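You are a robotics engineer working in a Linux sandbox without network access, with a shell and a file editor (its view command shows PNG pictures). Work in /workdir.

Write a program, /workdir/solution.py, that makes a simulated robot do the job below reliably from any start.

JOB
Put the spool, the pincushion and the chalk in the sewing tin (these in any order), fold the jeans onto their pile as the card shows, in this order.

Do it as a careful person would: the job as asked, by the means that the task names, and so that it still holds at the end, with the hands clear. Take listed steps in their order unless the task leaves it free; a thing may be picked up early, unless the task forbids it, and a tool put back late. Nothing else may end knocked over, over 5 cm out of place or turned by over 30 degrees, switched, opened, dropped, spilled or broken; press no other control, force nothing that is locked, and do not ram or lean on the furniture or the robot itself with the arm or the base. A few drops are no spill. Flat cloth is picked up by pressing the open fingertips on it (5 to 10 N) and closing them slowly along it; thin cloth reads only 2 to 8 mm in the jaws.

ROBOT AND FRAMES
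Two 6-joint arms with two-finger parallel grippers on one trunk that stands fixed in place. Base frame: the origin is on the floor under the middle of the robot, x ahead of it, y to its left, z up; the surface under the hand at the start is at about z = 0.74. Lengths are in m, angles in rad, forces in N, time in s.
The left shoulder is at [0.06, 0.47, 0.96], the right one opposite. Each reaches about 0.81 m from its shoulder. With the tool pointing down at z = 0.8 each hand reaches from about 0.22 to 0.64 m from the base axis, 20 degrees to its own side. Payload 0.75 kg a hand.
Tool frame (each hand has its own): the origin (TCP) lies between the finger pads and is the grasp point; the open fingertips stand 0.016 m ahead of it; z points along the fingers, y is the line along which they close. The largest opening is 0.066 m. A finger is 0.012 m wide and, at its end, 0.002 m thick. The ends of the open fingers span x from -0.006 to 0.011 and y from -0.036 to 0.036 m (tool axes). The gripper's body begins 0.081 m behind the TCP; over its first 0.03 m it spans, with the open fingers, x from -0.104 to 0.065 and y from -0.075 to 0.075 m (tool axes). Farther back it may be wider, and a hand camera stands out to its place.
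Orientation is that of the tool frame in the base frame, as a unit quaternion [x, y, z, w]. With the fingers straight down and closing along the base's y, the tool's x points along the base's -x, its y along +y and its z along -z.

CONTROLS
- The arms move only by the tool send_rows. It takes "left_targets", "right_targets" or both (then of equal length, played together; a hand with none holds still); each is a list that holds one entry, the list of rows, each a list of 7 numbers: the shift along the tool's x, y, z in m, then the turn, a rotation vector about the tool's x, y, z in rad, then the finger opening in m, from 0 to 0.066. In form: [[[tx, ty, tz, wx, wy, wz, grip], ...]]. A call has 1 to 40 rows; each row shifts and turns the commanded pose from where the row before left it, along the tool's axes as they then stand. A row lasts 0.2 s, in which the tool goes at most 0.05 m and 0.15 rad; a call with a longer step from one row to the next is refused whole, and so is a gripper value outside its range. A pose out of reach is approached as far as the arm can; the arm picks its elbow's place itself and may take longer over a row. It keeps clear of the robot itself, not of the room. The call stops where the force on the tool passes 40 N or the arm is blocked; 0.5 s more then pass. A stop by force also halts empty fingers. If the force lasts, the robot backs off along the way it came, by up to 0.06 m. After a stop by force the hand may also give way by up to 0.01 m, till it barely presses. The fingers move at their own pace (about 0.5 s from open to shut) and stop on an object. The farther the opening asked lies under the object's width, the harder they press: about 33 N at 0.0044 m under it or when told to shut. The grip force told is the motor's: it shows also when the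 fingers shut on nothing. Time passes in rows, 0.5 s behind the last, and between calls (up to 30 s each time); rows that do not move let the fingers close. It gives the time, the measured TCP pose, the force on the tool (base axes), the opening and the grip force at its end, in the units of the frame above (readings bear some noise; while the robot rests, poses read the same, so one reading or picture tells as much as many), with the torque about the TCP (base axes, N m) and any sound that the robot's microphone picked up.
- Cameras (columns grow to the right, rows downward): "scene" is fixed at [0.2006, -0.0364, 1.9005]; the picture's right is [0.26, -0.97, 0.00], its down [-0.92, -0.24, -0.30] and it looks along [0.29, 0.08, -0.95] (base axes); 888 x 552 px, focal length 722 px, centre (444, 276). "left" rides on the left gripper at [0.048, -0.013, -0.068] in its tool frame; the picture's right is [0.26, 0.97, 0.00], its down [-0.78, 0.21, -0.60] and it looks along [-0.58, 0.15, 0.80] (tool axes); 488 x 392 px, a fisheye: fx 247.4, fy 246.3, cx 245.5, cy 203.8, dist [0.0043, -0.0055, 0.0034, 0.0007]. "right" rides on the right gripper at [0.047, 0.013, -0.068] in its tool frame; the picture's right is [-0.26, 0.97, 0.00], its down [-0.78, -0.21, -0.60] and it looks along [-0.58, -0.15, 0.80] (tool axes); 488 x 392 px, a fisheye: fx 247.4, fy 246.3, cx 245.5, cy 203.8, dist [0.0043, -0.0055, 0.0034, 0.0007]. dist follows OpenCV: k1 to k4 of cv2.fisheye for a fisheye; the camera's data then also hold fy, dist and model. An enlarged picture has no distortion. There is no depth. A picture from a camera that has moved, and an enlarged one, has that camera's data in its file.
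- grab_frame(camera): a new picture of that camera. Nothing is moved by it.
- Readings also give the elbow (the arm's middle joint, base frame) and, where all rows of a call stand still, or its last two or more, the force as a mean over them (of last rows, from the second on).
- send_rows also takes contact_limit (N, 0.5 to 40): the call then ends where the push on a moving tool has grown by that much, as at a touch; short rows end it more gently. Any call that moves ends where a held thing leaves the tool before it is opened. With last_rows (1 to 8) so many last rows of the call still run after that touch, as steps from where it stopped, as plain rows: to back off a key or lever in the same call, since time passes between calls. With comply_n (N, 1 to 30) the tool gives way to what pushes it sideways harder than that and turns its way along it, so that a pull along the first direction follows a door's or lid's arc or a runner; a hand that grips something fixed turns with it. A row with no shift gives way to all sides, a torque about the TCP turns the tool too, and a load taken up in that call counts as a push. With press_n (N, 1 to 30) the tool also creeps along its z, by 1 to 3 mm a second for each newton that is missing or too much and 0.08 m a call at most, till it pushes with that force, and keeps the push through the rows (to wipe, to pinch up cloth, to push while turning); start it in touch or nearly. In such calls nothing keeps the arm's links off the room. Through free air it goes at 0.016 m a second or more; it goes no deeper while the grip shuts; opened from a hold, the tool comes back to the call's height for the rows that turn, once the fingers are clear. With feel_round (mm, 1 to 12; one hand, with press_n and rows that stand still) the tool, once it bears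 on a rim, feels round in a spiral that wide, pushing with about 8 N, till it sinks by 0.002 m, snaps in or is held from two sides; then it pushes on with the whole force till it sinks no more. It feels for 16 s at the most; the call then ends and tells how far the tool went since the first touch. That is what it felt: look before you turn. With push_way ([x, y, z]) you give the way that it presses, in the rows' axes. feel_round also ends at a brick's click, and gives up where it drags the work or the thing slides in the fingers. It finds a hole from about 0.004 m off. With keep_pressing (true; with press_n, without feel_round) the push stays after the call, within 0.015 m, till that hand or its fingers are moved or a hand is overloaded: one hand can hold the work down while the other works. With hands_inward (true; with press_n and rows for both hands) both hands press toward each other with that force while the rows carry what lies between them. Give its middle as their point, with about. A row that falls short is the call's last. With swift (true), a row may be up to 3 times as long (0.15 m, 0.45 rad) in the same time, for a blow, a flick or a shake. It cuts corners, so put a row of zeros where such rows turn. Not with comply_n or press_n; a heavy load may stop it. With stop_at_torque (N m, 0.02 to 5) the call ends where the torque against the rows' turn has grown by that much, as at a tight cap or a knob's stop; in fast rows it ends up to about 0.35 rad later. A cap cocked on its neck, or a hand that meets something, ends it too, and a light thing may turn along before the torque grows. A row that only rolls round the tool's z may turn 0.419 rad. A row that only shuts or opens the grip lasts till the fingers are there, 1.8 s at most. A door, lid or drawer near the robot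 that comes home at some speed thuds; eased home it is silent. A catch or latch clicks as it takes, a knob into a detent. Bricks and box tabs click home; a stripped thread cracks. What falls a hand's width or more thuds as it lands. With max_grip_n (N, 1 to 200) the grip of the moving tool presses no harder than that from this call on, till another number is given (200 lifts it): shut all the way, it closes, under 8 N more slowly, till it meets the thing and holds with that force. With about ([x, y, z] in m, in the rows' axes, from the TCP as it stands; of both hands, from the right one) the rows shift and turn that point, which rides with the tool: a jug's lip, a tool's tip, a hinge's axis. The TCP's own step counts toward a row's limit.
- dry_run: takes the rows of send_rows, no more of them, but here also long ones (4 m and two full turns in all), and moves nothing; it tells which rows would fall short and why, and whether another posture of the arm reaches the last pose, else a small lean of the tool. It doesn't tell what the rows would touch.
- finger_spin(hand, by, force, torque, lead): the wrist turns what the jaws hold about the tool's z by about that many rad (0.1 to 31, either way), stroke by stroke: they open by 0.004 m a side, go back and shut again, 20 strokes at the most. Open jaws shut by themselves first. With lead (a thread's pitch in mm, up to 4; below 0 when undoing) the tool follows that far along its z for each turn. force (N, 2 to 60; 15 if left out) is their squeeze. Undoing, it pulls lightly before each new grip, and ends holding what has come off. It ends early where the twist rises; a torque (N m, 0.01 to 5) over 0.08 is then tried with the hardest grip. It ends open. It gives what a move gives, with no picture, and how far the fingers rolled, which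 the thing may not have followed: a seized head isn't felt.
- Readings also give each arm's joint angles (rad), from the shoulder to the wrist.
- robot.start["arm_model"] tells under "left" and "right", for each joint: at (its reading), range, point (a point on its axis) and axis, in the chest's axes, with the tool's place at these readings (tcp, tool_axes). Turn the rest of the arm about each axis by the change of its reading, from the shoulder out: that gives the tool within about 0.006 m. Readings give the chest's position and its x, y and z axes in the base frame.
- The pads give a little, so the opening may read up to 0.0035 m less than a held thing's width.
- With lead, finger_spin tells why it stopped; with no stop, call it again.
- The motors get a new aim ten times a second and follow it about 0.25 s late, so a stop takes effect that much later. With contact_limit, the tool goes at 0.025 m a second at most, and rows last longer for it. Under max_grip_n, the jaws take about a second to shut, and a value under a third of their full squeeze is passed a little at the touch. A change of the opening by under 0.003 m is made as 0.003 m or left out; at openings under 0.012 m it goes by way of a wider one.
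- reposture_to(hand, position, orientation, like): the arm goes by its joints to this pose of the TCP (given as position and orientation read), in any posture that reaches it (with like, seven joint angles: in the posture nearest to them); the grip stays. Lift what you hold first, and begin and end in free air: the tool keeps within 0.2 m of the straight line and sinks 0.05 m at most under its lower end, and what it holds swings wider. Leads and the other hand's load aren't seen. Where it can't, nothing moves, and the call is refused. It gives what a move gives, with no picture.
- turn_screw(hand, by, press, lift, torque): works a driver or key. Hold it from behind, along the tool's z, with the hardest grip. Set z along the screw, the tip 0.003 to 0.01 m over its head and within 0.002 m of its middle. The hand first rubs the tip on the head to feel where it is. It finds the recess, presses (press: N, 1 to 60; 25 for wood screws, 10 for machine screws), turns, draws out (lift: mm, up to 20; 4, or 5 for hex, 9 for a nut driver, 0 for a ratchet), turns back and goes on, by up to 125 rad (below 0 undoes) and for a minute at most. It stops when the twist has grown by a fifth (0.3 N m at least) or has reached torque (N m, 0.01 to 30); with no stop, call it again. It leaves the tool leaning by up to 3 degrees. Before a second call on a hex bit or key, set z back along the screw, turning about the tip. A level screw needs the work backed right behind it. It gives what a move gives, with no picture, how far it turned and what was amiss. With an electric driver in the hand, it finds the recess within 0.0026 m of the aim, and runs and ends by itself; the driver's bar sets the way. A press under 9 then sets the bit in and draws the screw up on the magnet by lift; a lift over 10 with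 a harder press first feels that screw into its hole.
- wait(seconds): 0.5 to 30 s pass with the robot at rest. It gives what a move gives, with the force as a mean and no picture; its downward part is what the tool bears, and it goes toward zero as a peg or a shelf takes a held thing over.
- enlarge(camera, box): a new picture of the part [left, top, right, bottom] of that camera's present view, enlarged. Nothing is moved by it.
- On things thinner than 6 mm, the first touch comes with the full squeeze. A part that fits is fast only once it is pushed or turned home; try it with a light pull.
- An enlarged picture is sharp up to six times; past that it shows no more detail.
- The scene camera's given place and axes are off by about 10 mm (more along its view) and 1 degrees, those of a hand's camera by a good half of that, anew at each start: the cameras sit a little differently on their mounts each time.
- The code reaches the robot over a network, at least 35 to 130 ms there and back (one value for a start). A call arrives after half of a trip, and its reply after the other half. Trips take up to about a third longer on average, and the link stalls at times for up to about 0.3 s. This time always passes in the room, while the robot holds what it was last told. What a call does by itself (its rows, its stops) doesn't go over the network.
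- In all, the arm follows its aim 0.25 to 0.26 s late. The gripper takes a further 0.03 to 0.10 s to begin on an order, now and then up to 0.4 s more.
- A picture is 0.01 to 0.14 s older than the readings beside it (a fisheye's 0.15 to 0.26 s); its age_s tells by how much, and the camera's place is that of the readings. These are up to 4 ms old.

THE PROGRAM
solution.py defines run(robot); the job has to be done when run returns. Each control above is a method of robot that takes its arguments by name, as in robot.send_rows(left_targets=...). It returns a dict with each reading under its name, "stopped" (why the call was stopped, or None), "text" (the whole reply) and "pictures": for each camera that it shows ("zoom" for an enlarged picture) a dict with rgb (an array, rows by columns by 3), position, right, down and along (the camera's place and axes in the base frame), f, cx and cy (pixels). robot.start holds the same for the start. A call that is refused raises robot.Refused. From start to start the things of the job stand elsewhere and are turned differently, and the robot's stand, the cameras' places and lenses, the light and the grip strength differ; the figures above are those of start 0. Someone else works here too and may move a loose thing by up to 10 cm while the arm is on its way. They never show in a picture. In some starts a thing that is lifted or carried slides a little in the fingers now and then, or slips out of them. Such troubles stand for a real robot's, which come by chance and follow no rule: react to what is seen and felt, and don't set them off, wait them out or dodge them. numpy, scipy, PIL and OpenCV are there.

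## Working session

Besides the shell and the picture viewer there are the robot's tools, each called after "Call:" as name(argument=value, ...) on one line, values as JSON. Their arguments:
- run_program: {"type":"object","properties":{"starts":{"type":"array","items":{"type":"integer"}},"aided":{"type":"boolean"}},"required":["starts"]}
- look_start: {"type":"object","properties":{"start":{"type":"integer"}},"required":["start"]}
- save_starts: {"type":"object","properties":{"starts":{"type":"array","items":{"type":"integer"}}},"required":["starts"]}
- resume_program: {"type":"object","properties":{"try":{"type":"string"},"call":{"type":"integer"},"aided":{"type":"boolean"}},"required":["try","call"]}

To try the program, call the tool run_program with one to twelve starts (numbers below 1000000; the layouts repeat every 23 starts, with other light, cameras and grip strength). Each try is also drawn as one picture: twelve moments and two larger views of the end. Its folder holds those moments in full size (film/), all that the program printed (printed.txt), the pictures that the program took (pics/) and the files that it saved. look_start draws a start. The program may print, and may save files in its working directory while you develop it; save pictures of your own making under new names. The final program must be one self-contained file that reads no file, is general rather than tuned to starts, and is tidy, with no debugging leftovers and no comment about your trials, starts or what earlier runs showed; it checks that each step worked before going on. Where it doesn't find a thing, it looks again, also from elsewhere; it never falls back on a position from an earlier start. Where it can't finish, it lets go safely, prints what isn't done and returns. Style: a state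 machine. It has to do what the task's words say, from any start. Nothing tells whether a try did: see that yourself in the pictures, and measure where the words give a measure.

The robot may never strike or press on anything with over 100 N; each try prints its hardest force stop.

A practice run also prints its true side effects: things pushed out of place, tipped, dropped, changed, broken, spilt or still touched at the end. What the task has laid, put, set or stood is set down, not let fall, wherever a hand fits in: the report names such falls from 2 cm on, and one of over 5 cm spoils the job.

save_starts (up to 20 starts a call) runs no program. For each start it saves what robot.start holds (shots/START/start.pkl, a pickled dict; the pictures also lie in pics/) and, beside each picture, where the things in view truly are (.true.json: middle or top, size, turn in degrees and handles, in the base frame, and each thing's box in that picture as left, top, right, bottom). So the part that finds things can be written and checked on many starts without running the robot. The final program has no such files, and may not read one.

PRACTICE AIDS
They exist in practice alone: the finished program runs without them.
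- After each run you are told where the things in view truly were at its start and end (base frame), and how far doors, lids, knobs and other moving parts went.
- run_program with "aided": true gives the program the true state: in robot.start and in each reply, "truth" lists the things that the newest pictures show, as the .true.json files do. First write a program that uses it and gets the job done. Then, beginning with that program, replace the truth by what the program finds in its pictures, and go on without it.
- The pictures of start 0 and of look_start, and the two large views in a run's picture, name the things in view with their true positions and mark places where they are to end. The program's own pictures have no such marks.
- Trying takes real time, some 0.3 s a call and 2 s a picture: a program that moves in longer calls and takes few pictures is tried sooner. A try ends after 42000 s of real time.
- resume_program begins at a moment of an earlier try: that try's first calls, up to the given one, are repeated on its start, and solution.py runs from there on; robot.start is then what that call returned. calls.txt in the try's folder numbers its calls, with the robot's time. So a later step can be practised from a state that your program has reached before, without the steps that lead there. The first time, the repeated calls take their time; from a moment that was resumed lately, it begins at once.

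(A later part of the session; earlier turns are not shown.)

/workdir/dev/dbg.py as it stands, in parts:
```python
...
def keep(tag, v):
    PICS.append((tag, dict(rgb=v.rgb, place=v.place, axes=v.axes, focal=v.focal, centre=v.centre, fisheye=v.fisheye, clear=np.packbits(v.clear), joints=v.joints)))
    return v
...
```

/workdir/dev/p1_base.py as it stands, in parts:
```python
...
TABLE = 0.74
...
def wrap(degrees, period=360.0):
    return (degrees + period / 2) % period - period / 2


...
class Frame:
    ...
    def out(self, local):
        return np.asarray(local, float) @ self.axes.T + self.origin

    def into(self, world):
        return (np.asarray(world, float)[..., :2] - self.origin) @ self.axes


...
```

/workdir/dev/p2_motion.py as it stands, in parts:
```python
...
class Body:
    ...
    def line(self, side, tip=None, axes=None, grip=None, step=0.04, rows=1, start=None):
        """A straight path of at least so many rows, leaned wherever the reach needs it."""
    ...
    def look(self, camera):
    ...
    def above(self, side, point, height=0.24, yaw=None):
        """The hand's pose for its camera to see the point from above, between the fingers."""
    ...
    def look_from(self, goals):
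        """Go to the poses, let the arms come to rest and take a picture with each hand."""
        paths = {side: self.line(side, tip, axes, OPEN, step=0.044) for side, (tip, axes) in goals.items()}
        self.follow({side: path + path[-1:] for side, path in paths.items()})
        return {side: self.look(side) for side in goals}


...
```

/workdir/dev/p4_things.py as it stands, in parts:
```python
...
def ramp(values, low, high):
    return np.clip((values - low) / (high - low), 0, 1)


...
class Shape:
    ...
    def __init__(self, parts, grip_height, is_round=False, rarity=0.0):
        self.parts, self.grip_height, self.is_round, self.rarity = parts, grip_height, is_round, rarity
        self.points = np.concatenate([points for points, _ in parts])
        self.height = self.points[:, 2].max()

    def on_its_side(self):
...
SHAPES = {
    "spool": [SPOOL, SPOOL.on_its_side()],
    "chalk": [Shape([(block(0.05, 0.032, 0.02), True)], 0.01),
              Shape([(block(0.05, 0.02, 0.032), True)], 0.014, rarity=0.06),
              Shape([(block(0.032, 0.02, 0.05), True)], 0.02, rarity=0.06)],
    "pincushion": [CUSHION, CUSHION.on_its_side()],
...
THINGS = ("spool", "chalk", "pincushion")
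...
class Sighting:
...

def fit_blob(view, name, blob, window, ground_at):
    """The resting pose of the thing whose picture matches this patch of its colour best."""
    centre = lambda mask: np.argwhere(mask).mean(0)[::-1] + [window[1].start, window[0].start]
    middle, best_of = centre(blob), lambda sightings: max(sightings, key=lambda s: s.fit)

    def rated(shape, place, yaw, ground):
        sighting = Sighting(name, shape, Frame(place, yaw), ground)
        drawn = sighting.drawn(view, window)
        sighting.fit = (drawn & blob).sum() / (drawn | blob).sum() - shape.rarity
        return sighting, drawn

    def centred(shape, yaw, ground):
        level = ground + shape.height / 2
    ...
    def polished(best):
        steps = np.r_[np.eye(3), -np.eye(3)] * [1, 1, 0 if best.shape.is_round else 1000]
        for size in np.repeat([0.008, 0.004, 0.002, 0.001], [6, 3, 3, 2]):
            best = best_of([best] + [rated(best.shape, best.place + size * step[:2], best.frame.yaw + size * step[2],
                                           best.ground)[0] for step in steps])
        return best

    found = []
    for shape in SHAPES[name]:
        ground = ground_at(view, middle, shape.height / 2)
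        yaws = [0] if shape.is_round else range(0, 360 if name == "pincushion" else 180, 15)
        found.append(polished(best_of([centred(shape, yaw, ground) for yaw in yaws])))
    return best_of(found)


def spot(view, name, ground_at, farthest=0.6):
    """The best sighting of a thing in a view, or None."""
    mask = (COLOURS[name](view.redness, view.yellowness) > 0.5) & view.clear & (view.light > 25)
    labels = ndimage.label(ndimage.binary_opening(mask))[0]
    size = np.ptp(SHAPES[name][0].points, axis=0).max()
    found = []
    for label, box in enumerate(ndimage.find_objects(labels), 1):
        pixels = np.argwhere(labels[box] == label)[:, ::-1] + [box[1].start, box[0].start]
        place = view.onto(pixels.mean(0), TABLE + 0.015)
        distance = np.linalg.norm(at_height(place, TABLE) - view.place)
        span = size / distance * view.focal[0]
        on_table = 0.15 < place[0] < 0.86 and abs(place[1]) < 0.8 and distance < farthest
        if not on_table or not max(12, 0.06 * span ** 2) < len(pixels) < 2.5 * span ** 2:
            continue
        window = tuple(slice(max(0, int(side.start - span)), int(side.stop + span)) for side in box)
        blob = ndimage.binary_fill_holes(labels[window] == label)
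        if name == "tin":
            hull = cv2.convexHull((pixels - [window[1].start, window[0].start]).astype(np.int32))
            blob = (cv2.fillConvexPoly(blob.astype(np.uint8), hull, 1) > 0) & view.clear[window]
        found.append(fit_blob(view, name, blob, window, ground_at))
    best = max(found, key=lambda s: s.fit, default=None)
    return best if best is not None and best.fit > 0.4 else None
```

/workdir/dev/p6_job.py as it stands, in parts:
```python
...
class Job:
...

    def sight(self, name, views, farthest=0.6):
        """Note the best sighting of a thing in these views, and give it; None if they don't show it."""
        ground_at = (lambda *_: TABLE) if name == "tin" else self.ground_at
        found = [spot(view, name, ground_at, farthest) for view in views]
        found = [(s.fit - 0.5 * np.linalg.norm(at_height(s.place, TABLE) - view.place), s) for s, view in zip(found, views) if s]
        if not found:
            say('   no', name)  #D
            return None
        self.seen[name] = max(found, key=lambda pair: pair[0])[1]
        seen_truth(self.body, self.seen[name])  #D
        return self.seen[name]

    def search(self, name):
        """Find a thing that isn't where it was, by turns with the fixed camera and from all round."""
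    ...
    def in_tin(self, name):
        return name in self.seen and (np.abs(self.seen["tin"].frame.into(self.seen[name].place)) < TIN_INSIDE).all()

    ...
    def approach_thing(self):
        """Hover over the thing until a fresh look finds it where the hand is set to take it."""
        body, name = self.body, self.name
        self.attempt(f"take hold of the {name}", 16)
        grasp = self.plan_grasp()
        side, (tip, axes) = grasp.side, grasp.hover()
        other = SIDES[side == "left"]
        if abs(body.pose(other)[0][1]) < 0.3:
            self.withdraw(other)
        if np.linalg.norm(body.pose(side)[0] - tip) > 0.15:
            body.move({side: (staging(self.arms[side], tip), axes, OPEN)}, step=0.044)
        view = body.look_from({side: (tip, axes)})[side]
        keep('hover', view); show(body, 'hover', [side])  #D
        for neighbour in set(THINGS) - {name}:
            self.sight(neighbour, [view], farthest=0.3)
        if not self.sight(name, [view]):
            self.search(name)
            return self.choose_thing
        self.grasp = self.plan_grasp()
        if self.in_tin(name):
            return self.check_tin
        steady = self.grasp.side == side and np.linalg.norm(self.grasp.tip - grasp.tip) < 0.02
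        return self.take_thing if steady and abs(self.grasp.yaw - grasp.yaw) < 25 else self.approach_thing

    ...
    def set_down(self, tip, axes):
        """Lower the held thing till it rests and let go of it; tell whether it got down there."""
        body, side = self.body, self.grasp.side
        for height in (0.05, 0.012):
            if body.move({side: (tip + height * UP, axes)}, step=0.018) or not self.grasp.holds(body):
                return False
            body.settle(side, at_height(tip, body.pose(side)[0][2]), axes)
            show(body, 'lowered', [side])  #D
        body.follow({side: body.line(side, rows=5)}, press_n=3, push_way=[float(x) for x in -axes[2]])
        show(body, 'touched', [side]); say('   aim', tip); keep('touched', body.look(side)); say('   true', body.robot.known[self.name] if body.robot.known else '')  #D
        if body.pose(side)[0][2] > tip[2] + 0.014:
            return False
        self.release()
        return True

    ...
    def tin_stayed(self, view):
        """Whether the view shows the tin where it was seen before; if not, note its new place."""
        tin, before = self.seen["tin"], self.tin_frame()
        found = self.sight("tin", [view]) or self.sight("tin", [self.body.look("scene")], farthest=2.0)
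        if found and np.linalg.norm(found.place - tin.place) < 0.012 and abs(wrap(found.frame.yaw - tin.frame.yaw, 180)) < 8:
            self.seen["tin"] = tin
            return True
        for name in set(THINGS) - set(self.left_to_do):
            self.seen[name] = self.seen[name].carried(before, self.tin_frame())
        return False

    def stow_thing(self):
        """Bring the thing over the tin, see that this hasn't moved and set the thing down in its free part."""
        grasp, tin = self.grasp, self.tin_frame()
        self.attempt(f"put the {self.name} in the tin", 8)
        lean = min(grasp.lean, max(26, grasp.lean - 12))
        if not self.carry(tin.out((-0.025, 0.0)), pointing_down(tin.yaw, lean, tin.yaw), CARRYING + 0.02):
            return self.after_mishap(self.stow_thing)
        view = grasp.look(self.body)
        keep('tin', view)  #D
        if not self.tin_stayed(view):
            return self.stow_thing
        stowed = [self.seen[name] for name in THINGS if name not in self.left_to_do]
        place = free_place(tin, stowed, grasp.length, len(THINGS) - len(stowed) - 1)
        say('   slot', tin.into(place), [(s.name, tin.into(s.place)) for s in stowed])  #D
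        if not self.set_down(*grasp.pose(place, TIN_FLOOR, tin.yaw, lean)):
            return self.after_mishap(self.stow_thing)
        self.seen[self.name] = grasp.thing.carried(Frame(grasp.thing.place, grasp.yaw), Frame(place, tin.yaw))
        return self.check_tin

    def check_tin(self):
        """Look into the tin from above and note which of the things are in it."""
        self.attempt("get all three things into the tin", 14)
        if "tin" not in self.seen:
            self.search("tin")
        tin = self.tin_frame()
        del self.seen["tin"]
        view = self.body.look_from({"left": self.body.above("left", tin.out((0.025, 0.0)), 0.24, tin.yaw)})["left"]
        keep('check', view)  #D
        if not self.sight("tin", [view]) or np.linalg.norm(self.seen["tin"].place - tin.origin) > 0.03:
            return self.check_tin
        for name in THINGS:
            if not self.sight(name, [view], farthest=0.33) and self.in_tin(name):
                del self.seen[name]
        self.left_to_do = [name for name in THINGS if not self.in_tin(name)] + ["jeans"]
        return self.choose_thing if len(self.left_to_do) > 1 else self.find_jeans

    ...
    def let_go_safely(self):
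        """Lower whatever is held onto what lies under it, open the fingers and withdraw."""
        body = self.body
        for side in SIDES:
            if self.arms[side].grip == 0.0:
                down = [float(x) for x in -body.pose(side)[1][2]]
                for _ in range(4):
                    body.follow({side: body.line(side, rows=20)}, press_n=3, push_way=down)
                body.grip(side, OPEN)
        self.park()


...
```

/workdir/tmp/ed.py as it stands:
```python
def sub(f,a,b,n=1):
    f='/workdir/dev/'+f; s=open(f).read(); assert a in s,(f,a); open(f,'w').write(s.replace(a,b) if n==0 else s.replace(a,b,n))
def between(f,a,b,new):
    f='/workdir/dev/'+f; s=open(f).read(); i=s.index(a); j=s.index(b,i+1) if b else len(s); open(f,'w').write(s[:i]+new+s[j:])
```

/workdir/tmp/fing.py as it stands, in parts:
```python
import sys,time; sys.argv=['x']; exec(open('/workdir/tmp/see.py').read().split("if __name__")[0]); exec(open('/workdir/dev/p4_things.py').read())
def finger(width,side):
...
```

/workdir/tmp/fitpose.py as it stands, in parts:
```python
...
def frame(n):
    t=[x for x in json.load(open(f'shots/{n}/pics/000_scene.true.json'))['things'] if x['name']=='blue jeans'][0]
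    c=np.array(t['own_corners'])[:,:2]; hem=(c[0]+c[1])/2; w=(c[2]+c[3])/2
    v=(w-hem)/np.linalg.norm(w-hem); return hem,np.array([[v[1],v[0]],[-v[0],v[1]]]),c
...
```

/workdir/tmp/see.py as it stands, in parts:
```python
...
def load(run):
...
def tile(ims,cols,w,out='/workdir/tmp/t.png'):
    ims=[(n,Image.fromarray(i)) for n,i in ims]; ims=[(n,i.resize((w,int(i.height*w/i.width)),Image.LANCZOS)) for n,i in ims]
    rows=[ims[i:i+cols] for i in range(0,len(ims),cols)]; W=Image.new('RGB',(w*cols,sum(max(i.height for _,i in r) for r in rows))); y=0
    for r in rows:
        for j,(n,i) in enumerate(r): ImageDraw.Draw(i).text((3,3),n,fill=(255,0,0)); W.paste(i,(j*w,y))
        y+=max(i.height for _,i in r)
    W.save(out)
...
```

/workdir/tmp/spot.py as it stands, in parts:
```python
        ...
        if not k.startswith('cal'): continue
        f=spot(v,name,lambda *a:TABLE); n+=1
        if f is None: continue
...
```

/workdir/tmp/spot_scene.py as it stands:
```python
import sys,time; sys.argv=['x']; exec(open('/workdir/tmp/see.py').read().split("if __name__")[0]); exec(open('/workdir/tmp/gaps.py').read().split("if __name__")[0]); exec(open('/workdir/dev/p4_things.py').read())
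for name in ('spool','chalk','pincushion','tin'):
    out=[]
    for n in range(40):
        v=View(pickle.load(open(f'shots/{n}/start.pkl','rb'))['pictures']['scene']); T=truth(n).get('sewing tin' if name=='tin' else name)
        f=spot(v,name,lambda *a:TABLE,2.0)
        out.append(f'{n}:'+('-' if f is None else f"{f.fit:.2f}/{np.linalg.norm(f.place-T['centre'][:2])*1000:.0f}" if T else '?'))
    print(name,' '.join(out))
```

View /workdir/tmp/t.png

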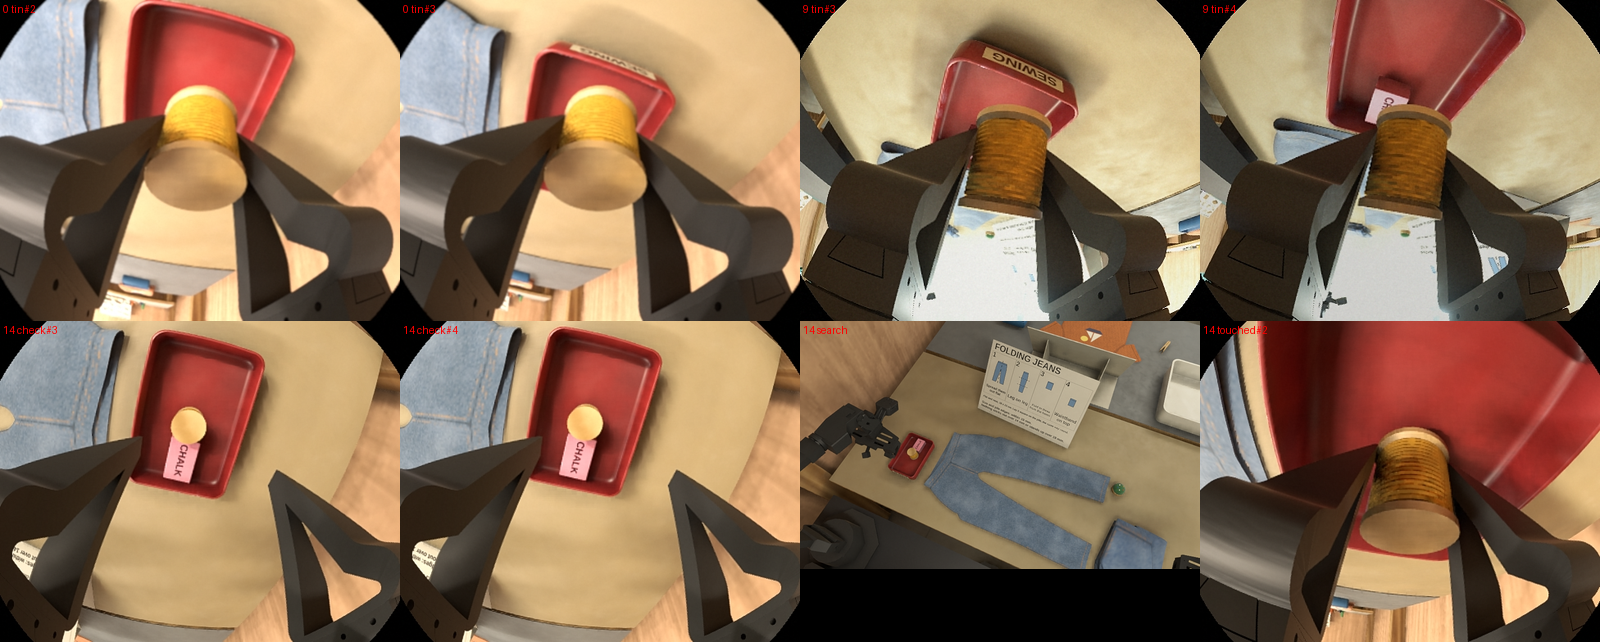

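```bash
cd /workdir && cat > tmp/down.py <<'E'
import sys,re,ast,glob
for f in sorted(glob.glob(f'/workdir/runs/{sys.argv[1]}_start*/log.txt')):
    L=open(f).read().split('\n'); out=[]
    z=lambda l:float(re.search(r'\[([^\]]*)\]',l).group(1).split()[2])
    for i,l in enumerate(L):
        if l.startswith('shut'): g=z(l)
        if l.startswith('touched'):
            t=ast.literal_eval(L[i+2].strip()[5:]); aim=z(L[i+1]); rest=t['centre'][2]-t['size'][2]/2-(aim-0.004)
            out.append(f"{t['name'][:2]} grip{(g-.744)*1e3:+.0f} low{(z(L[i-1])-aim)*1e3:+.0f} touch{(z(l)-aim)*1e3:+.0f} gap{rest*1e3:+.0f} Fz{re.search(r'F=.[^,]*,[^,]*,([^]]*)',l).group(1)}")
    print(f.split('/')[3],' | '.join(out))
E
python3 tmp/down.py 013; grep -h "^      !" runs/013_start*/log.txt | cut -c1-200 | sed 's/[0-9.]\+/N/g' | sort | uniq -c | sort -rn | head -8; grep -h END runs/013_start{2,5,21,7,18}/log.txt | sed "s/take hold of the/take/g; s/put the \([a-z]*\) in the tin/put \1/g"| cut -c35-300
```

```text
013_start0 ch grip-2 low+5 touch+5 gap+6 Fz 0.3
013_start14 ch grip-4 low+8 touch+3 gap+6 Fz 2.5 | sp grip-3 low+8 touch+9 gap+12 Fz 2.3
013_start18 sp grip+0 low+7 touch+3 gap+2 Fz 2.5 | ch grip-3 low+10 touch+3 gap+7 Fz 2.5 | pi grip+1 low+10 touch+0 gap+0 Fz 7.9 | pi grip-2 low+11 touch+13 gap+6 Fz 2.0
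013_start2 sp grip-1 low+10 touch+2 gap+3 Fz 2.5 | ch grip-2 low+9 touch+2 gap+2 Fz 2.2 | pi grip-5 low-1 touch-0 gap+5 Fz 1.5 | pi grip-2 low+11 touch+5 gap+3 Fz 1.9
013_start21 sp grip+2 low+4 touch+3 gap+0 Fz 9.3 | ch grip+0 low+11 touch+3 gap+2 Fz 2.9 | pi grip-2 low+8 touch-1 gap+0 Fz 6.1 | pi grip-1 low+7 touch+2 gap+0 Fz 3.6
013_start5 sp grip+1 low+9 touch+1 gap+0 Fz 3.7 | ch grip-4 low+10 touch+4 gap+7 Fz 2.7 | pi grip-1 low+7 touch-2 gap+0 Fz 6.9 | pi grip-1 low+11 touch+5 gap+2 Fz 3.3
013_start7 sp grip-5 low+9 touch+3 gap+7 Fz 2.4 | ch grip-1 low+8 touch+6 gap+5 Fz 3.1 | pi grip-3 low+12 touch+2 gap+3 Fz 2.5 | pi grip+2 low+10 touch+6 gap+2 Fz 3.9
013_start9 ch grip-3 low+10 touch+4 gap+7 Fz 1.7
ans': 1, 'get all three things into the tin': 4, 'take spool': 1, 'put spool': 1, 'take chalk': 1, 'put chalk': 1, 'take pincushion': 2, 'pass the pincushion to the left hand': 1, 'put pincushion': 1}
ans': 1, 'get all three things into the tin': 4, 'take spool': 1, 'put spool': 1, 'take chalk': 1, 'put chalk': 1, 'take pincushion': 2, 'pass the pincushion to the left hand': 1, 'put pincushion': 1}
ans': 1, 'get all three things into the tin': 4, 'take spool': 1, 'put spool': 1, 'take chalk': 1, 'put chalk': 4, 'take pincushion': 2, 'pass the pincushion to the left hand': 1, 'put pincushion': 8}
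ans': 1, 'get all three things into the tin': 5, 'take spool': 1, 'put spool': 1, 'take chalk': 3, 'find the chalk': 1, 'put chalk': 1, 'take pincushion': 2, 'pass the pincushion to the left hand': 1, 'put pincushion': 1}
ans': 1, 'get all three things into the tin': 4, 'take spool': 1, 'put spool': 1, 'take chalk': 1, 'put chalk': 1, 'take pincushion': 2, 'pass the pincushion to the left hand': 1, 'put pincushion': 5}
```

```bash
cd /workdir && python3 - <<'E'
exec(open('/workdir/tmp/ed.py').read())
sub('p4_things.py','''        steps = np.r_[np.eye(3), -np.eye(3)] * [1, 1, 0 if best.shape.is_round else 1000]
        for size in np.repeat([0.008, 0.004, 0.002, 0.001], [6, 3, 3, 2]):
            best = best_of([best] + [rated(best.shape, best.place + size * step[:2], best.frame.yaw + size * step[2],
                                           best.ground)[0] for step in steps])
        return best
''','''        steps = np.r_[np.eye(3), -np.eye(3)] * [1, 1, 0 if best.shape.is_round else 500]
        for size in np.tile(np.geomspace(0.35 * best.shape.size, 0.001, 9), 2):
            best = best_of([best] + [rated(best.shape, best.frame.out(size * step[:2]), best.frame.yaw + size * step[2],
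                                           best.ground)[0] for step in steps])
        return best
''')
sub('p4_things.py','''        self.height = self.points[:, 2].max()
''','''        self.height, self.size = self.points[:, 2].max(), np.ptp(self.points, axis=0).max()
''')
sub('p4_things.py','''    size = np.ptp(SHAPES[name][0].points, axis=0).max()
''','')
sub('p4_things.py','span = size / distance','span = SHAPES[name][0].size / distance')
sub('p4_things.py','''        found.append(polished(best_of([centred(shape, yaw, ground) for yaw in yaws])))
''','''        starts = sorted((centred(shape, yaw, ground) for yaw in yaws), key=lambda s: s.fit)
        found += [polished(start) for start in starts[-3 if name == "tin" else -1:]]
''')
E
cat > tmp/tinfit.py <<'E'
import sys,time; run=sys.argv[1]; sys.argv=['x']; exec(open('/workdir/tmp/see.py').read().split("if __name__")[0]); exec(open('/workdir/dev/p4_things.py').read())
for d in sorted(glob.glob(f'runs/{run}_start*')):
    vs,extra=load(d[5:]); ref=spot(vs['check'],'tin',lambda *a:TABLE); out=[]; t=time.time()
    for k,v in vs.items():
        if not k.startswith('tin'): continue
        f=spot(v,'tin',lambda *a:TABLE); e=(f.place-ref.place)*1000
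        out.append(f'{e[0]:.0f},{e[1]:.0f},{wrap(f.frame.yaw-ref.frame.yaw,180):.0f}/{f.fit*100:.0f}')
    print(d[9:],' '.join(out),round((time.time()-t)/len(out),2))
E
python3 tmp/tinfit.py 013; grep -A14 -m1 "== take_thing chalk" runs/013_start7/log.txt | cut -c1-140
```

```text
== take_thing chalk t=71
down      t=75.3/86 l [0.6335 0.473  0.7425] z=[-0.01  0.   -1.  ] F=[-13.3, 0.6, 2.5] w=0.0655 g=0.0
   aim [0.6354 0.4723 0.744 ] yaw 89 lean 0 width 0.032 blocked False
settled   t=76.2/87 l [0.6365 0.4732 0.7419] z=[ 0. -0. -1.] F=[2.1, 0.4, -1.2] w=0.0655 g=0.0
shut      t=79.2/90 l [0.6371 0.4732 0.7425] z=[ 0.01 -0.   -1.  ] F=[2.2, -0.2, 1.3] w=0.0313 g=11.2
   saw chalk [0.635 0.472] yaw 89 g 0.740 fit 0.91 shape 0 err [ 2. -1.] dyaw 0 true z 0.75 tilt 0
== stow_thing chalk t=79
carried   t=84.0/95 l [0.3577 0.4663 0.8443] z=[ 0.01 -0.   -1.  ] F=[6.8, -0.3, -0.5] w=0.0313 g=11.8
   saw tin [0.38  0.466] yaw -1 g 0.740 fit 0.95 shape 0 err [ 0. -4.] dyaw -1 true z 0.757 tilt 0
   slot [0.0002 0.    ] [('spool', array([0.0482, 0.0046]))]
lowered   t=85.3/97 l [0.382  0.4675 0.7982] z=[ 0.01  0.   -1.  ] F=[-5.8, -0.3, 1.4] w=0.0313 g=11.4
lowered   t=87.4/99 l [0.3802 0.4673 0.7564] z=[-0.  0. -1.] F=[4.0, 0.4, -1.6] w=0.0313 g=11.2
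touched   t=89.0/101 l [0.3825 0.4672 0.7541] z=[ 0.01  0.   -1.  ] F=[0.7, -0.4, 3.1] w=0.0313 g=11.6
   aim [0.3815 0.4674 0.748 ]
   true {'name': 'chalk', 'centre': [0.378, 0.47, 0.759], 'size': [0.05, 0.032, 0.02], 'yaw': 0.0, 'tilt': 0, 'foot_top_z': [0.749, 0.77]}Traceback (most recent call last):
  File "/workdir/tmp/tinfit.py", line 6, in <module>
    f=spot(v,'tin',lambda *a:TABLE); e=(f.place-ref.place)*1000
                                        ^^^^^^^
AttributeError: 'NoneType' object has no attribute 'place'
```

```bash
cd /workdir && sed -i "s/f=spot(v,'tin',lambda \*a:TABLE); e=/f=spot(v,'tin',lambda *a:TABLE)\n        if f is None: out.append('none'); continue\n        e=/" tmp/tinfit.py && python3 tmp/tinfit.py 013; grep -B1 -A12 -m1 "== approach_thing chalk" runs/013_start7/log.txt | cut -c1-140
```

```text
start0 -2,-6,-5/92 -2,-4,-3/96 5,-1,-1/97 -4,-4,-2/97 none -3,-4,-3/96 none -3,-5,-3/96 none 0.07
start14 -3,-7,-4/93 -1,-1,1/97 0.1
start18 -1,-2,-3/94 0,-5,-6/91 3,-0,-2/98 7,-1,-2/97 1,-1,-2/98 none 1,-3,-3/98 0.09
start2 -1,-1,-1/95 2,-1,-1/98 -2,-3,-4/93 0.1
start21 -2,-2,-1/95 -1,-4,-3/98 3,-7,-6/92 1,-1,-0/99 1,-3,-2/99 -4,-4,-4/94 none -3,-3,-1/94 -18,36,35/52 -2,-5,-2/98 -3,-3,-3/94 2,-4,-2/83 -3,-7,-6/90 0.09
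start5 -0,-2,-1/95 2,1,0/96 1,0,-0/96 0.11
start7 -2,-2,-1/96 -1,-1,0/95 -2,3,4/90 0.1
start9 -2,-0,-2/95 11,-5,-2/87 9,-14,6/92 6,50,10/88 5,-19,1/89 -1,-4,1/99 12,-6,-1/89 -12,49,11/68 9,-12,6/92 0.12
== choose_thing spool t=52
== approach_thing chalk t=52
hover     t=56.1/70 l [0.6455 0.4402 0.8224] z=[ 0.  0. -1.] F=[-16.1, 1.6, -0.6] w=0.0655 g=0.1
   saw spool [0.456 0.464] yaw 167 g 0.744 fit 0.57 shape 1 err [20. -6.] dyaw 6 true z 0.764 tilt 0
   no pincushion
   saw chalk [0.637 0.472] yaw 91 g 0.740 fit 0.92 shape 0 err [ 5. -1.] dyaw 2 true z 0.75 tilt 0
== approach_thing chalk t=56
hover     t=61.7/74 l [0.6298 0.5028 0.8111] z=[-0.01  0.   -1.  ] F=[13.7, -0.1, -2.8] w=0.0655 g=0.1
   saw spool [0.42  0.459] yaw 0 g 0.744 fit 0.73 shape 0 err [-16. -11.] dyaw 19 true z 0.764 tilt 0
   no pincushion
   saw chalk [0.402 0.494] yaw 11 g 0.744 fit 0.89 shape 0 err [-230.   21.] dyaw -78 true z 0.75 tilt 0
== check_tin chalk t=62
   saw tin [0.381 0.467] yaw 0 g 0.740 fit 0.97 shape 0 err [ 1. -3.] dyaw 0 true z 0.757 tilt 0
   saw spool [0.438 0.469] yaw 0 g 0.744 fit 0.84 shape 0 err [ 2. -1.] dyaw 19 true z 0.764 tilt 0
```

```bash
cd /workdir && python3 - <<'E'
exec(open('/workdir/tmp/ed.py').read())
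sub('p4_things.py','def fit_blob(view, name, blob, window, ground_at):','def fit_blob(view, name, blob, window, ground_at, known):')
sub('p4_things.py','''    return best_of(found)
''','''    best = best_of(found)
    if name == "tin" and known and rated(known.shape, known.place, known.frame.yaw, known.ground)[0].fit > best.fit - 0.1:
        return known
    return best
''')
E
cat > tmp/tinfit2.py <<'E'
import sys,time; run=sys.argv[1]; sys.argv=['x']; exec(open('/workdir/tmp/see.py').read().split("if __name__")[0]); src=open('/workdir/dev/p4_things.py').read()
src=src.replace("    best = best_of(found)\n","    best = best_of(found); best.sharp=sharp(view,blob,window)\n    if known: best.known=[rated(known.shape, known.frame.out(d), known.frame.yaw, known.ground)[0].fit for d in ((0,0),(0.015,0),(-0.015,0),(0,0.015))]\n    return best\n").replace("blob, window, ground_at))","blob, window, ground_at, KNOWN)); ALL.append(found[-1])")
def sharp(view,blob,window):
    inner=ndimage.binary_erosion(blob,iterations=1)&~ndimage.binary_erosion(blob,iterations=4); outer=ndimage.binary_dilation(blob,iterations=4)&~ndimage.binary_dilation(blob,iterations=1)&view.clear[window]
    if not inner.any() or not outer.any(): return 0
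    return np.hypot(*[np.median(c[window][inner])-np.median(c[window][outer]) for c in (view.redness,view.yellowness)])
exec(src); ALL=[]
for d in sorted(glob.glob(f'runs/{run}_start*')):
    KNOWN=None; vs,extra=load(d[5:]); ref=spot(vs['check'],'tin',lambda *a:TABLE); out=[]
    for k,v in vs.items():
        if not k.startswith('tin'): continue
        KNOWN=ref; f=spot(v,'tin',lambda *a:TABLE)
        if f is not None: out.append(f'{f.fit*100:.0f}:'+','.join(f'{x*100:.0f}' for x in f.known))
    KNOWN=None; ALL.clear()
    for k,v in vs.items():
        if k[:3] in ('cal','hov','che','sea'): spot(v,'chalk',lambda *a:TABLE,2)
    print(d[9:],' '.join(out[:7])); print('     chalk',' '.join(f"{s.fit*100:.0f}/{s.sharp*100:.0f}{'T' if (np.abs(ref.frame.into(s.place))<[.09,.06]).all() else ''}" for s in sorted(ALL,key=lambda s:s.sharp) if s.fit>0.4)[:150])
E
python3 tmp/tinfit2.py 013
```

```text
start0 92:93,68,76,65 96:95,78,84,73 97:87,67,60,60 97:95,81,89,73 96:95,80,88,73 96:95,80,88,73
     chalk 66/4 49/5T 59/6 51/8 65/10 86/11 73/12 79/13 42/13T 79/14 80/14 75/19 90/19 79/19 88/21 93/29T
start14 93:91,67,77,67 97:96,84,90,75
     chalk 58/1 48/13T 78/14 86/14 91/14 85/14 78/15 78/15 80/16 68/16 70/17 72/17 88/18 84/25T 84/25T 84/25T 85/25T 83/31T 84/31T 85/31T 83/31T 96/31T 84/32T 84
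start18 94:95,76,77,74 91:94,72,72,69 98:95,82,86,75 97:88,82,69,66 98:97,87,92,76 98:97,88,91,75
     chalk 64/7 76/12 79/12 75/12 82/13 88/13 82/13 74/13 93/14 67/14 79/15 80/15 56/15 85/16 69/16 76/16 94/33T 94/35T
start2 95:95,75,79,74 98:97,90,92,75 93:94,73,80,71
     chalk 73/11 73/11 67/11 75/12 90/13 75/13 70/14 80/14 60/15 61/16 94/31T 95/32T
start21 95:94,75,84,73 98:97,89,92,77 92:91,79,72,71 99:98,94,96,78 99:97,90,92,77 94:93,72,82,70 94:93,71,82,70
     chalk 65/13 44/14 60/16 87/16 90/16 62/17 85/17 73/17 83/17 81/18 81/18 76/18 93/18 74/19 97/28T 96/29T
start5 95:95,77,80,73 96:95,75,77,71 96:95,75,78,71
     chalk 54/2 84/4 76/4T 88/18 88/18 83/18 93/18 91/18 89/18 86/18 86/19 91/19 72/19 78/19 89/19 96/20 78/20 86/20 95/22T 93/23T
start7 96:95,78,80,73 95:93,72,76,69 90:90,63,73,65
     chalk 53/2 89/7T 83/12 56/14 88/14 83/15 84/15 84/15 91/15 92/15 81/15 67/16 79/16 76/16 69/17 79/17 80/17 84/18 91/18 84/21 54/27T 92/34T
start9 95:96,74,75,73 87:83,79,79,66 92:67,51,81,50 88:85,83,81,67 89:64,49,82,49 99:97,94,94,79 89:85,79,79,65
     chalk 77/3T 90/14 58/14 88/14 82/14 57/15 92/15 65/16 77/17 81/17 84/17 83/20 82/20 90/39T
```

```bash
cd /workdir && python3 - <<'E'
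exec(open('/workdir/tmp/ed.py').read())
sub('p4_things.py','''    if name == "tin" and known and rated(known.shape, known.place, known.frame.yaw, known.ground)[0].fit > best.fit - 0.1:
        return known
    return best
''','''    if known and rated(known.shape, known.place, known.frame.yaw, known.ground)[0].fit > max(0.7, best.fit - 0.06):
        return known
    best.fit *= ramp(contrast(view, blob, window), 0.04, 0.11)
    return best
''')
sub('p4_things.py','''def fit_blob(''','''def contrast(view, blob, window):
    """How sharply a patch's colour ends at its rim: a thing's does, a gleam's doesn't."""
    inner = blob & ~ndimage.binary_erosion(blob, iterations=4)
    outer = ndimage.binary_dilation(blob, iterations=4) & ~ndimage.binary_dilation(blob) & view.clear[window]
    if not outer.any():
        return 0.0
    return np.hypot(*[np.median(hue[window][inner]) - np.median(hue[window][outer]) for hue in (view.redness, view.yellowness)])


def fit_blob(''')
sub('p4_things.py','''matches this patch of its colour best."""''','''matches this patch of its colour best.

    A sighting that is `known` stays if it matches nearly as well.
    """''')
sub('p4_things.py','def spot(view, name, ground_at, farthest=0.6):','def spot(view, name, ground_at, farthest=0.6, known=None):')
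sub('p4_things.py','blob, window, ground_at))','blob, window, ground_at, known))')
sub('p6_job.py','def sight(self, name, views, farthest=0.6):','def sight(self, name, views, farthest=0.6, known=None):')
sub('p6_job.py','spot(view, name, ground_at, farthest)','spot(view, name, ground_at, farthest, known)')
between('p6_job.py','''        found = self.sight("tin", [view]) or''','''        for name in set(THINGS) - set(self.left''','''        found = self.sight("tin", [view], known=tin) or self.sight("tin", [self.body.look("scene")], farthest=2.0)
        if found is tin:
            return True
''')
sub('p6_job.py','''        for neighbour in set(THINGS) - {name}:
            self.sight(neighbour, [view], farthest=0.3)
''','')
sub('p6_job.py','tin.out((-0.025, 0.0)), pointing_down','tin.out((-0.035 - 0.001 * lean, 0.0)), pointing_down')
sub('p6_job.py','body.line(side, rows=5)}, press_n=3','body.line(side, rows=6)}, press_n=6')
sub('p6_job.py','body.line(side, rows=20)}, press_n=3','body.line(side, rows=20)}, press_n=5')
between('p6_job.py','''        view = self.body.look_from({"left": self.body.above("left", tin.out(''','''        self.left_to_do = [name''','''        views = [self.body.look_from({"left": self.body.above("left", tin.out(aim), 0.25, tin.yaw)})["left"]
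                 for aim in ((-0.01, -0.05), (0.03, 0.0))]
        for v in views: keep('check', v)  #D
        if not self.sight("tin", views[1:]) or np.linalg.norm(self.seen["tin"].place - tin.origin) > 0.03:
            return self.check_tin
        for name in THINGS:
            if not self.sight(name, views, farthest=0.35) and self.in_tin(name):
                del self.seen[name]
''')
E
sed -i "s/spot(v,name,lambda \*a:TABLE)/spot(v,name,lambda *a:TABLE)/" tmp/spot.py; python3 tmp/spot.py spool,chalk,pincushion | cut -c1-60 | awk '{printf "%s | ", $0; if (NR%2==0) print ""}' | cut -c1-140 | head -22; python3 tmp/spot_scene.py | sed 's/ [0-9]*:0\.[5-9][0-9]\/[0-9][0-9]\?\b//g'
```

```text
spool 1 6 6l f0.88 d0.53 s0 e6,19,0 | 0l f0.87 d0.44 s0 e-3, | spool 10 4 6l f0.91 d0.51 s0 e5,18,0 | 7l f0.85 d0.53 s0 e-0 | 
spool 11 7 7l f0.94 d0.44 s0 e-4,3,0 | 5l f0.94 d0.49 s0 e-2 | spool 13 6 4l f0.90 d0.42 s0 e7,-3,0 | 6l f0.87 d0.51 s0 e21 | 
spool 16 8 1l f0.93 d0.45 s0 e2,-3,0 | 0l f0.92 d0.43 s0 e3, | spool 18 6 4l f0.88 d0.38 s0 e-2,8,0 | 0l f0.87 d0.45 s0 e-3 | 
spool 20 7 7l f0.93 d0.42 s0 e-5,17,0 | 2l f0.89 d0.28 s0 e- | spool 4 6 7l f0.92 d0.50 s0 e13,6,0 | 6l f0.92 d0.54 s0 e15, | 
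spool 5 5 1l f0.90 d0.42 s0 e-4,6,0 | 8l f0.89 d0.43 s0 e-2, | spool 7 7 4l f0.95 d0.33 s0 e8,-1,0 | 2l f0.90 d0.27 s0 e6,- | 
spool 8 4 1l f0.87 d0.52 s0 e5,0,0 | 7l f0.86 d0.58 s0 e6,7, | spool 9 7 4l f0.95 d0.42 s0 e5,1,0 | 5l f0.93 d0.53 s0 e4,1, | 
  err [ 7.3 15.5 20.8] time 0.0431774843622137 | chalk 1 8 2l f0.84 d0.28 s0 e-2,-0,-1 | 4l f0.80 d0.35 s0 e- | 
chalk 10 7 2l f0.89 d0.25 s0 e1,2,1 | 5l f0.86 d0.49 s0 e3,- | chalk 11 6 1l f0.83 d0.52 s0 e-5,1,-8 | 0l f0.82 d0.48 s0 e- | 
chalk 13 7 7l f0.86 d0.41 s0 e12,-3,-10 | 4l f0.83 d0.38 s0  | chalk 16 7 2l f0.92 d0.30 s0 e3,-1,1 | 5l f0.83 d0.58 s0 e10 | 
chalk 18 8 5l f0.88 d0.46 s0 e-9,7,-4 | 7l f0.85 d0.37 s0 e- | chalk 20 7 2l f0.92 d0.26 s0 e-8,12,2 | 1l f0.89 d0.45 s0 e- | 
chalk 4 9 7l f0.93 d0.37 s0 e11,-4,9 | 2l f0.87 d0.30 s0 e8, | chalk 5 8 1l f0.95 d0.49 s0 e-6,4,0 | 2l f0.93 d0.29 s0 e-5, | 
chalk 7 7 1l f0.91 d0.49 s0 e20,6,-86 | 2l f0.88 d0.28 s0 e6 | chalk 8 6 4l f0.90 d0.37 s0 e2,-0,9 | 5l f0.89 d0.49 s0 e7,1 | 
chalk 9 7 2l f0.89 d0.27 s0 e2,-1,3 | 8l f0.83 d0.46 s0 e3,3 |   err [ 7.8 14.  22. ] time 0.03983011731395015 | 
pincushion 1 7 1r f0.90 d0.49 s0 e-5,3,0 | 5r f0.86 d0.53 s0 | pincushion 10 8 1r f0.86 d0.42 s0 e4,-2,0 | 2r f0.85 d0.26 s | 
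pincushion 11 5 2r f0.80 d0.30 s0 e-1,-1,0 | 0r f0.74 d0.49  | pincushion 13 6 2r f0.83 d0.25 s0 e-2,-3,0 | 4r f0.81 d0.37  | 
pincushion 16 6 7r f0.88 d0.38 s0 e-3,-0,0 | 2r f0.87 d0.28  | pincushion 18 7 1r f0.84 d0.53 s0 e1,12,0 | 2r f0.78 d0.34 s | 
pincushion 20 6 7r f0.85 d0.47 s0 e6,14,0 | 2r f0.84 d0.28 s | pincushion 4 5 2r f0.83 d0.28 s0 e2,-1,0 | 0r f0.71 d0.45 s0 | 
pincushion 5 6 2r f0.88 d0.34 s0 e4,11,0 | 0r f0.86 d0.52 s0 | pincushion 7 6 6r f0.83 d0.49 s0 e1,-5,0 | 0r f0.82 d0.41 s0 | 
pincushion 8 10 3r f0.92 d0.24 s0 e2,-0,0 | 7r f0.88 d0.35 s | pincushion 9 7 2r f0.85 d0.28 s0 e-0,0,0 | 1r f0.83 d0.48 s0 | 
  err [ 5.5 10.5 18.9] time 0.03497950015244661 | 
spool 18:0.44/420 20:0.41/5 24:0.47/17 27:- 31:0.41/16 32:-
chalk 7:0.46/38 27:- 32:-
pincushion 17:0.40/15
tin 3:- 4:- 20:- 27:- 30:0.45/48 31:0.49/47 32:- 33:-
```

```bash
cd /workdir && python3 - <<'E'
import re
for s in '16,18,1,7,8,9,11,4,20,5,10,13'.split(','):
    L=open(f'runs/011_start{s}/log.txt').read().split('\n')
    w=lambda tag:'/'.join(f"{float(re.search(r'w=([0-9.]+)',l).group(1))*1000:.1f}" for l in L if l.startswith(tag) and 'w=' in l)
    drags=[l.split()[-1][:5] for l in L if l.startswith('   drag')]
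    f=lambda tag:[float(x) for x in re.search(r'found \[([^\]]*)\]',next(l for l in L if l.startswith(tag+' expected'))).group(1).split()]
    wd=lambda tag:next(l for l in L if l.startswith(tag+' expected')).split()[-1]
    print(s.rjust(2),'pinch',w('pinch'),'| apex',w('Lapex'),'H',w('Hlift'),'W',w('Wlift'),'B',w('Blift'),'| drag',drags,'real %.3f %.3f'%(f('waist')[1]-f('waist2')[1],f('fold2')[1]-f('fold')[1]),'len %.3f %.3f'%(f('waist')[1]-f('hem')[1],f('waist3')[1]-f('fold')[1]),'widths',wd('hem'),wd('waist'),wd('fold'),re.search(r'z=\[[^\]]*\]',next(l for l in L if l.startswith('Wdown'))).group(0))
E
```

```text
16 pinch 4.1/4.4/5.4/11.2/9.2 | apex 4.1/4.4 H 4.8 W 10.5 B 8.5 | drag ['0.035', '0.054'] real -0.001 0.012 len 0.637 0.469 widths 0.11 0.128 0.13 z=[ 0.12 -0.16 -0.98]
18 pinch 4.0/4.2/4.8/5.2/14.4 | apex 4.2/4.2 H 4.6 W 4.3 B 12.6 | drag ['0.035', '0.135'] real 0.015 0.110 len 0.643 0.468 widths 0.114 0.128 0.132 z=[ 0.09 -0.16 -0.98]
 1 pinch 6.1/5.5/4.6/6.1/14.5 | apex 2.3/3.2 H 4.6 W 5.5 B 13.3 | drag ['0.035', '0.045'] real 0.006 0.011 len 0.647 0.470 widths 0.108 0.126 0.124 z=[ 0.08 -0.16 -0.98]
 7 pinch 7.6/3.5/6.9/11.0/14.0 | apex 2.3/3.5 H 4.8 W 10.8 B 12.2 | drag ['0.035', '0'] real 0.011 0.001 len 0.625 0.451 widths 0.122 0.124 0.146 z=[ 0.02 -0.04 -1.  ]
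 8 pinch 2.4/7.7/7.9/2.2/8.9 | apex 2.4/7.0 H 5.8 W 2.2 B 8.2 | drag ['0.035', '0'] real 0.003 -0.001 len 0.645 0.458 widths 0.106 0.128 0.122 z=[ 0.    0.01 -1.  ]
 9 pinch 3.7/3.1/8.8/5.4/15.0 | apex 3.7/3.1 H 3.7 W 5.4 B 13.6 | drag ['0.035', '0.095'] real -0.001 0.072 len 0.627 0.459 widths 0.112 0.132 0.128 z=[ 0.07 -0.13 -0.99]
11 pinch 3.3/5.5/4.4/11.0/8.6 | apex 3.3/3.3 H 4.2 W 10.8 B 7.7 | drag ['0.035', '0.025'] real 0.006 0.002 len 0.635 0.464 widths 0.12 0.132 0.132 z=[ 0.09 -0.12 -0.99]
 4 pinch 2.5/3.0/6.6/8.8/15.0 | apex 2.4/2.8 H 4.1 W 4.1 B 13.2 | drag ['0.035', '0.125'] real 0.009 0.105 len 0.636 0.465 widths 0.116 0.122 0.126 z=[ 0.1  -0.14 -0.98]
20 pinch 4.2/6.1/6.2/4.3/14.8 | apex 4.2/3.5 H 4.6 W 4.2 B 13.4 | drag ['0.035', '0.100'] real 0.010 0.070 len 0.645 0.470 widths 0.114 0.13 0.13 z=[ 0.11 -0.16 -0.98]
 5 pinch 3.9/3.5/7.8/10.8/14.5 | apex 2.8/3.5 H 4.4 W 10.6 B 12.4 | drag ['0.035', '0.02'] real 0.003 -0.001 len 0.643 0.468 widths 0.122 0.126 0.134 z=[ 0.07 -0.1  -0.99]
10 pinch 3.2/3.2/8.4/4.2/9.2 | apex 3.2/3.2 H 4.2 W 2.8 B 8.4 | drag ['0.035', '0.01'] real 0.005 0.001 len 0.646 0.469 widths 0.114 0.13 0.132 z=[ 0.04 -0.06 -1.  ]
13 pinch 6.7/5.2/4.1/6.3/14.2 | apex 2.5/3.4 H 3.6 W 5.2 B 12.4 | drag ['0.035', '0.08'] real -0.001 0.056 len 0.644 0.475 widths 0.104 0.128 0.126 z=[ 0.08 -0.13 -0.99]
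```

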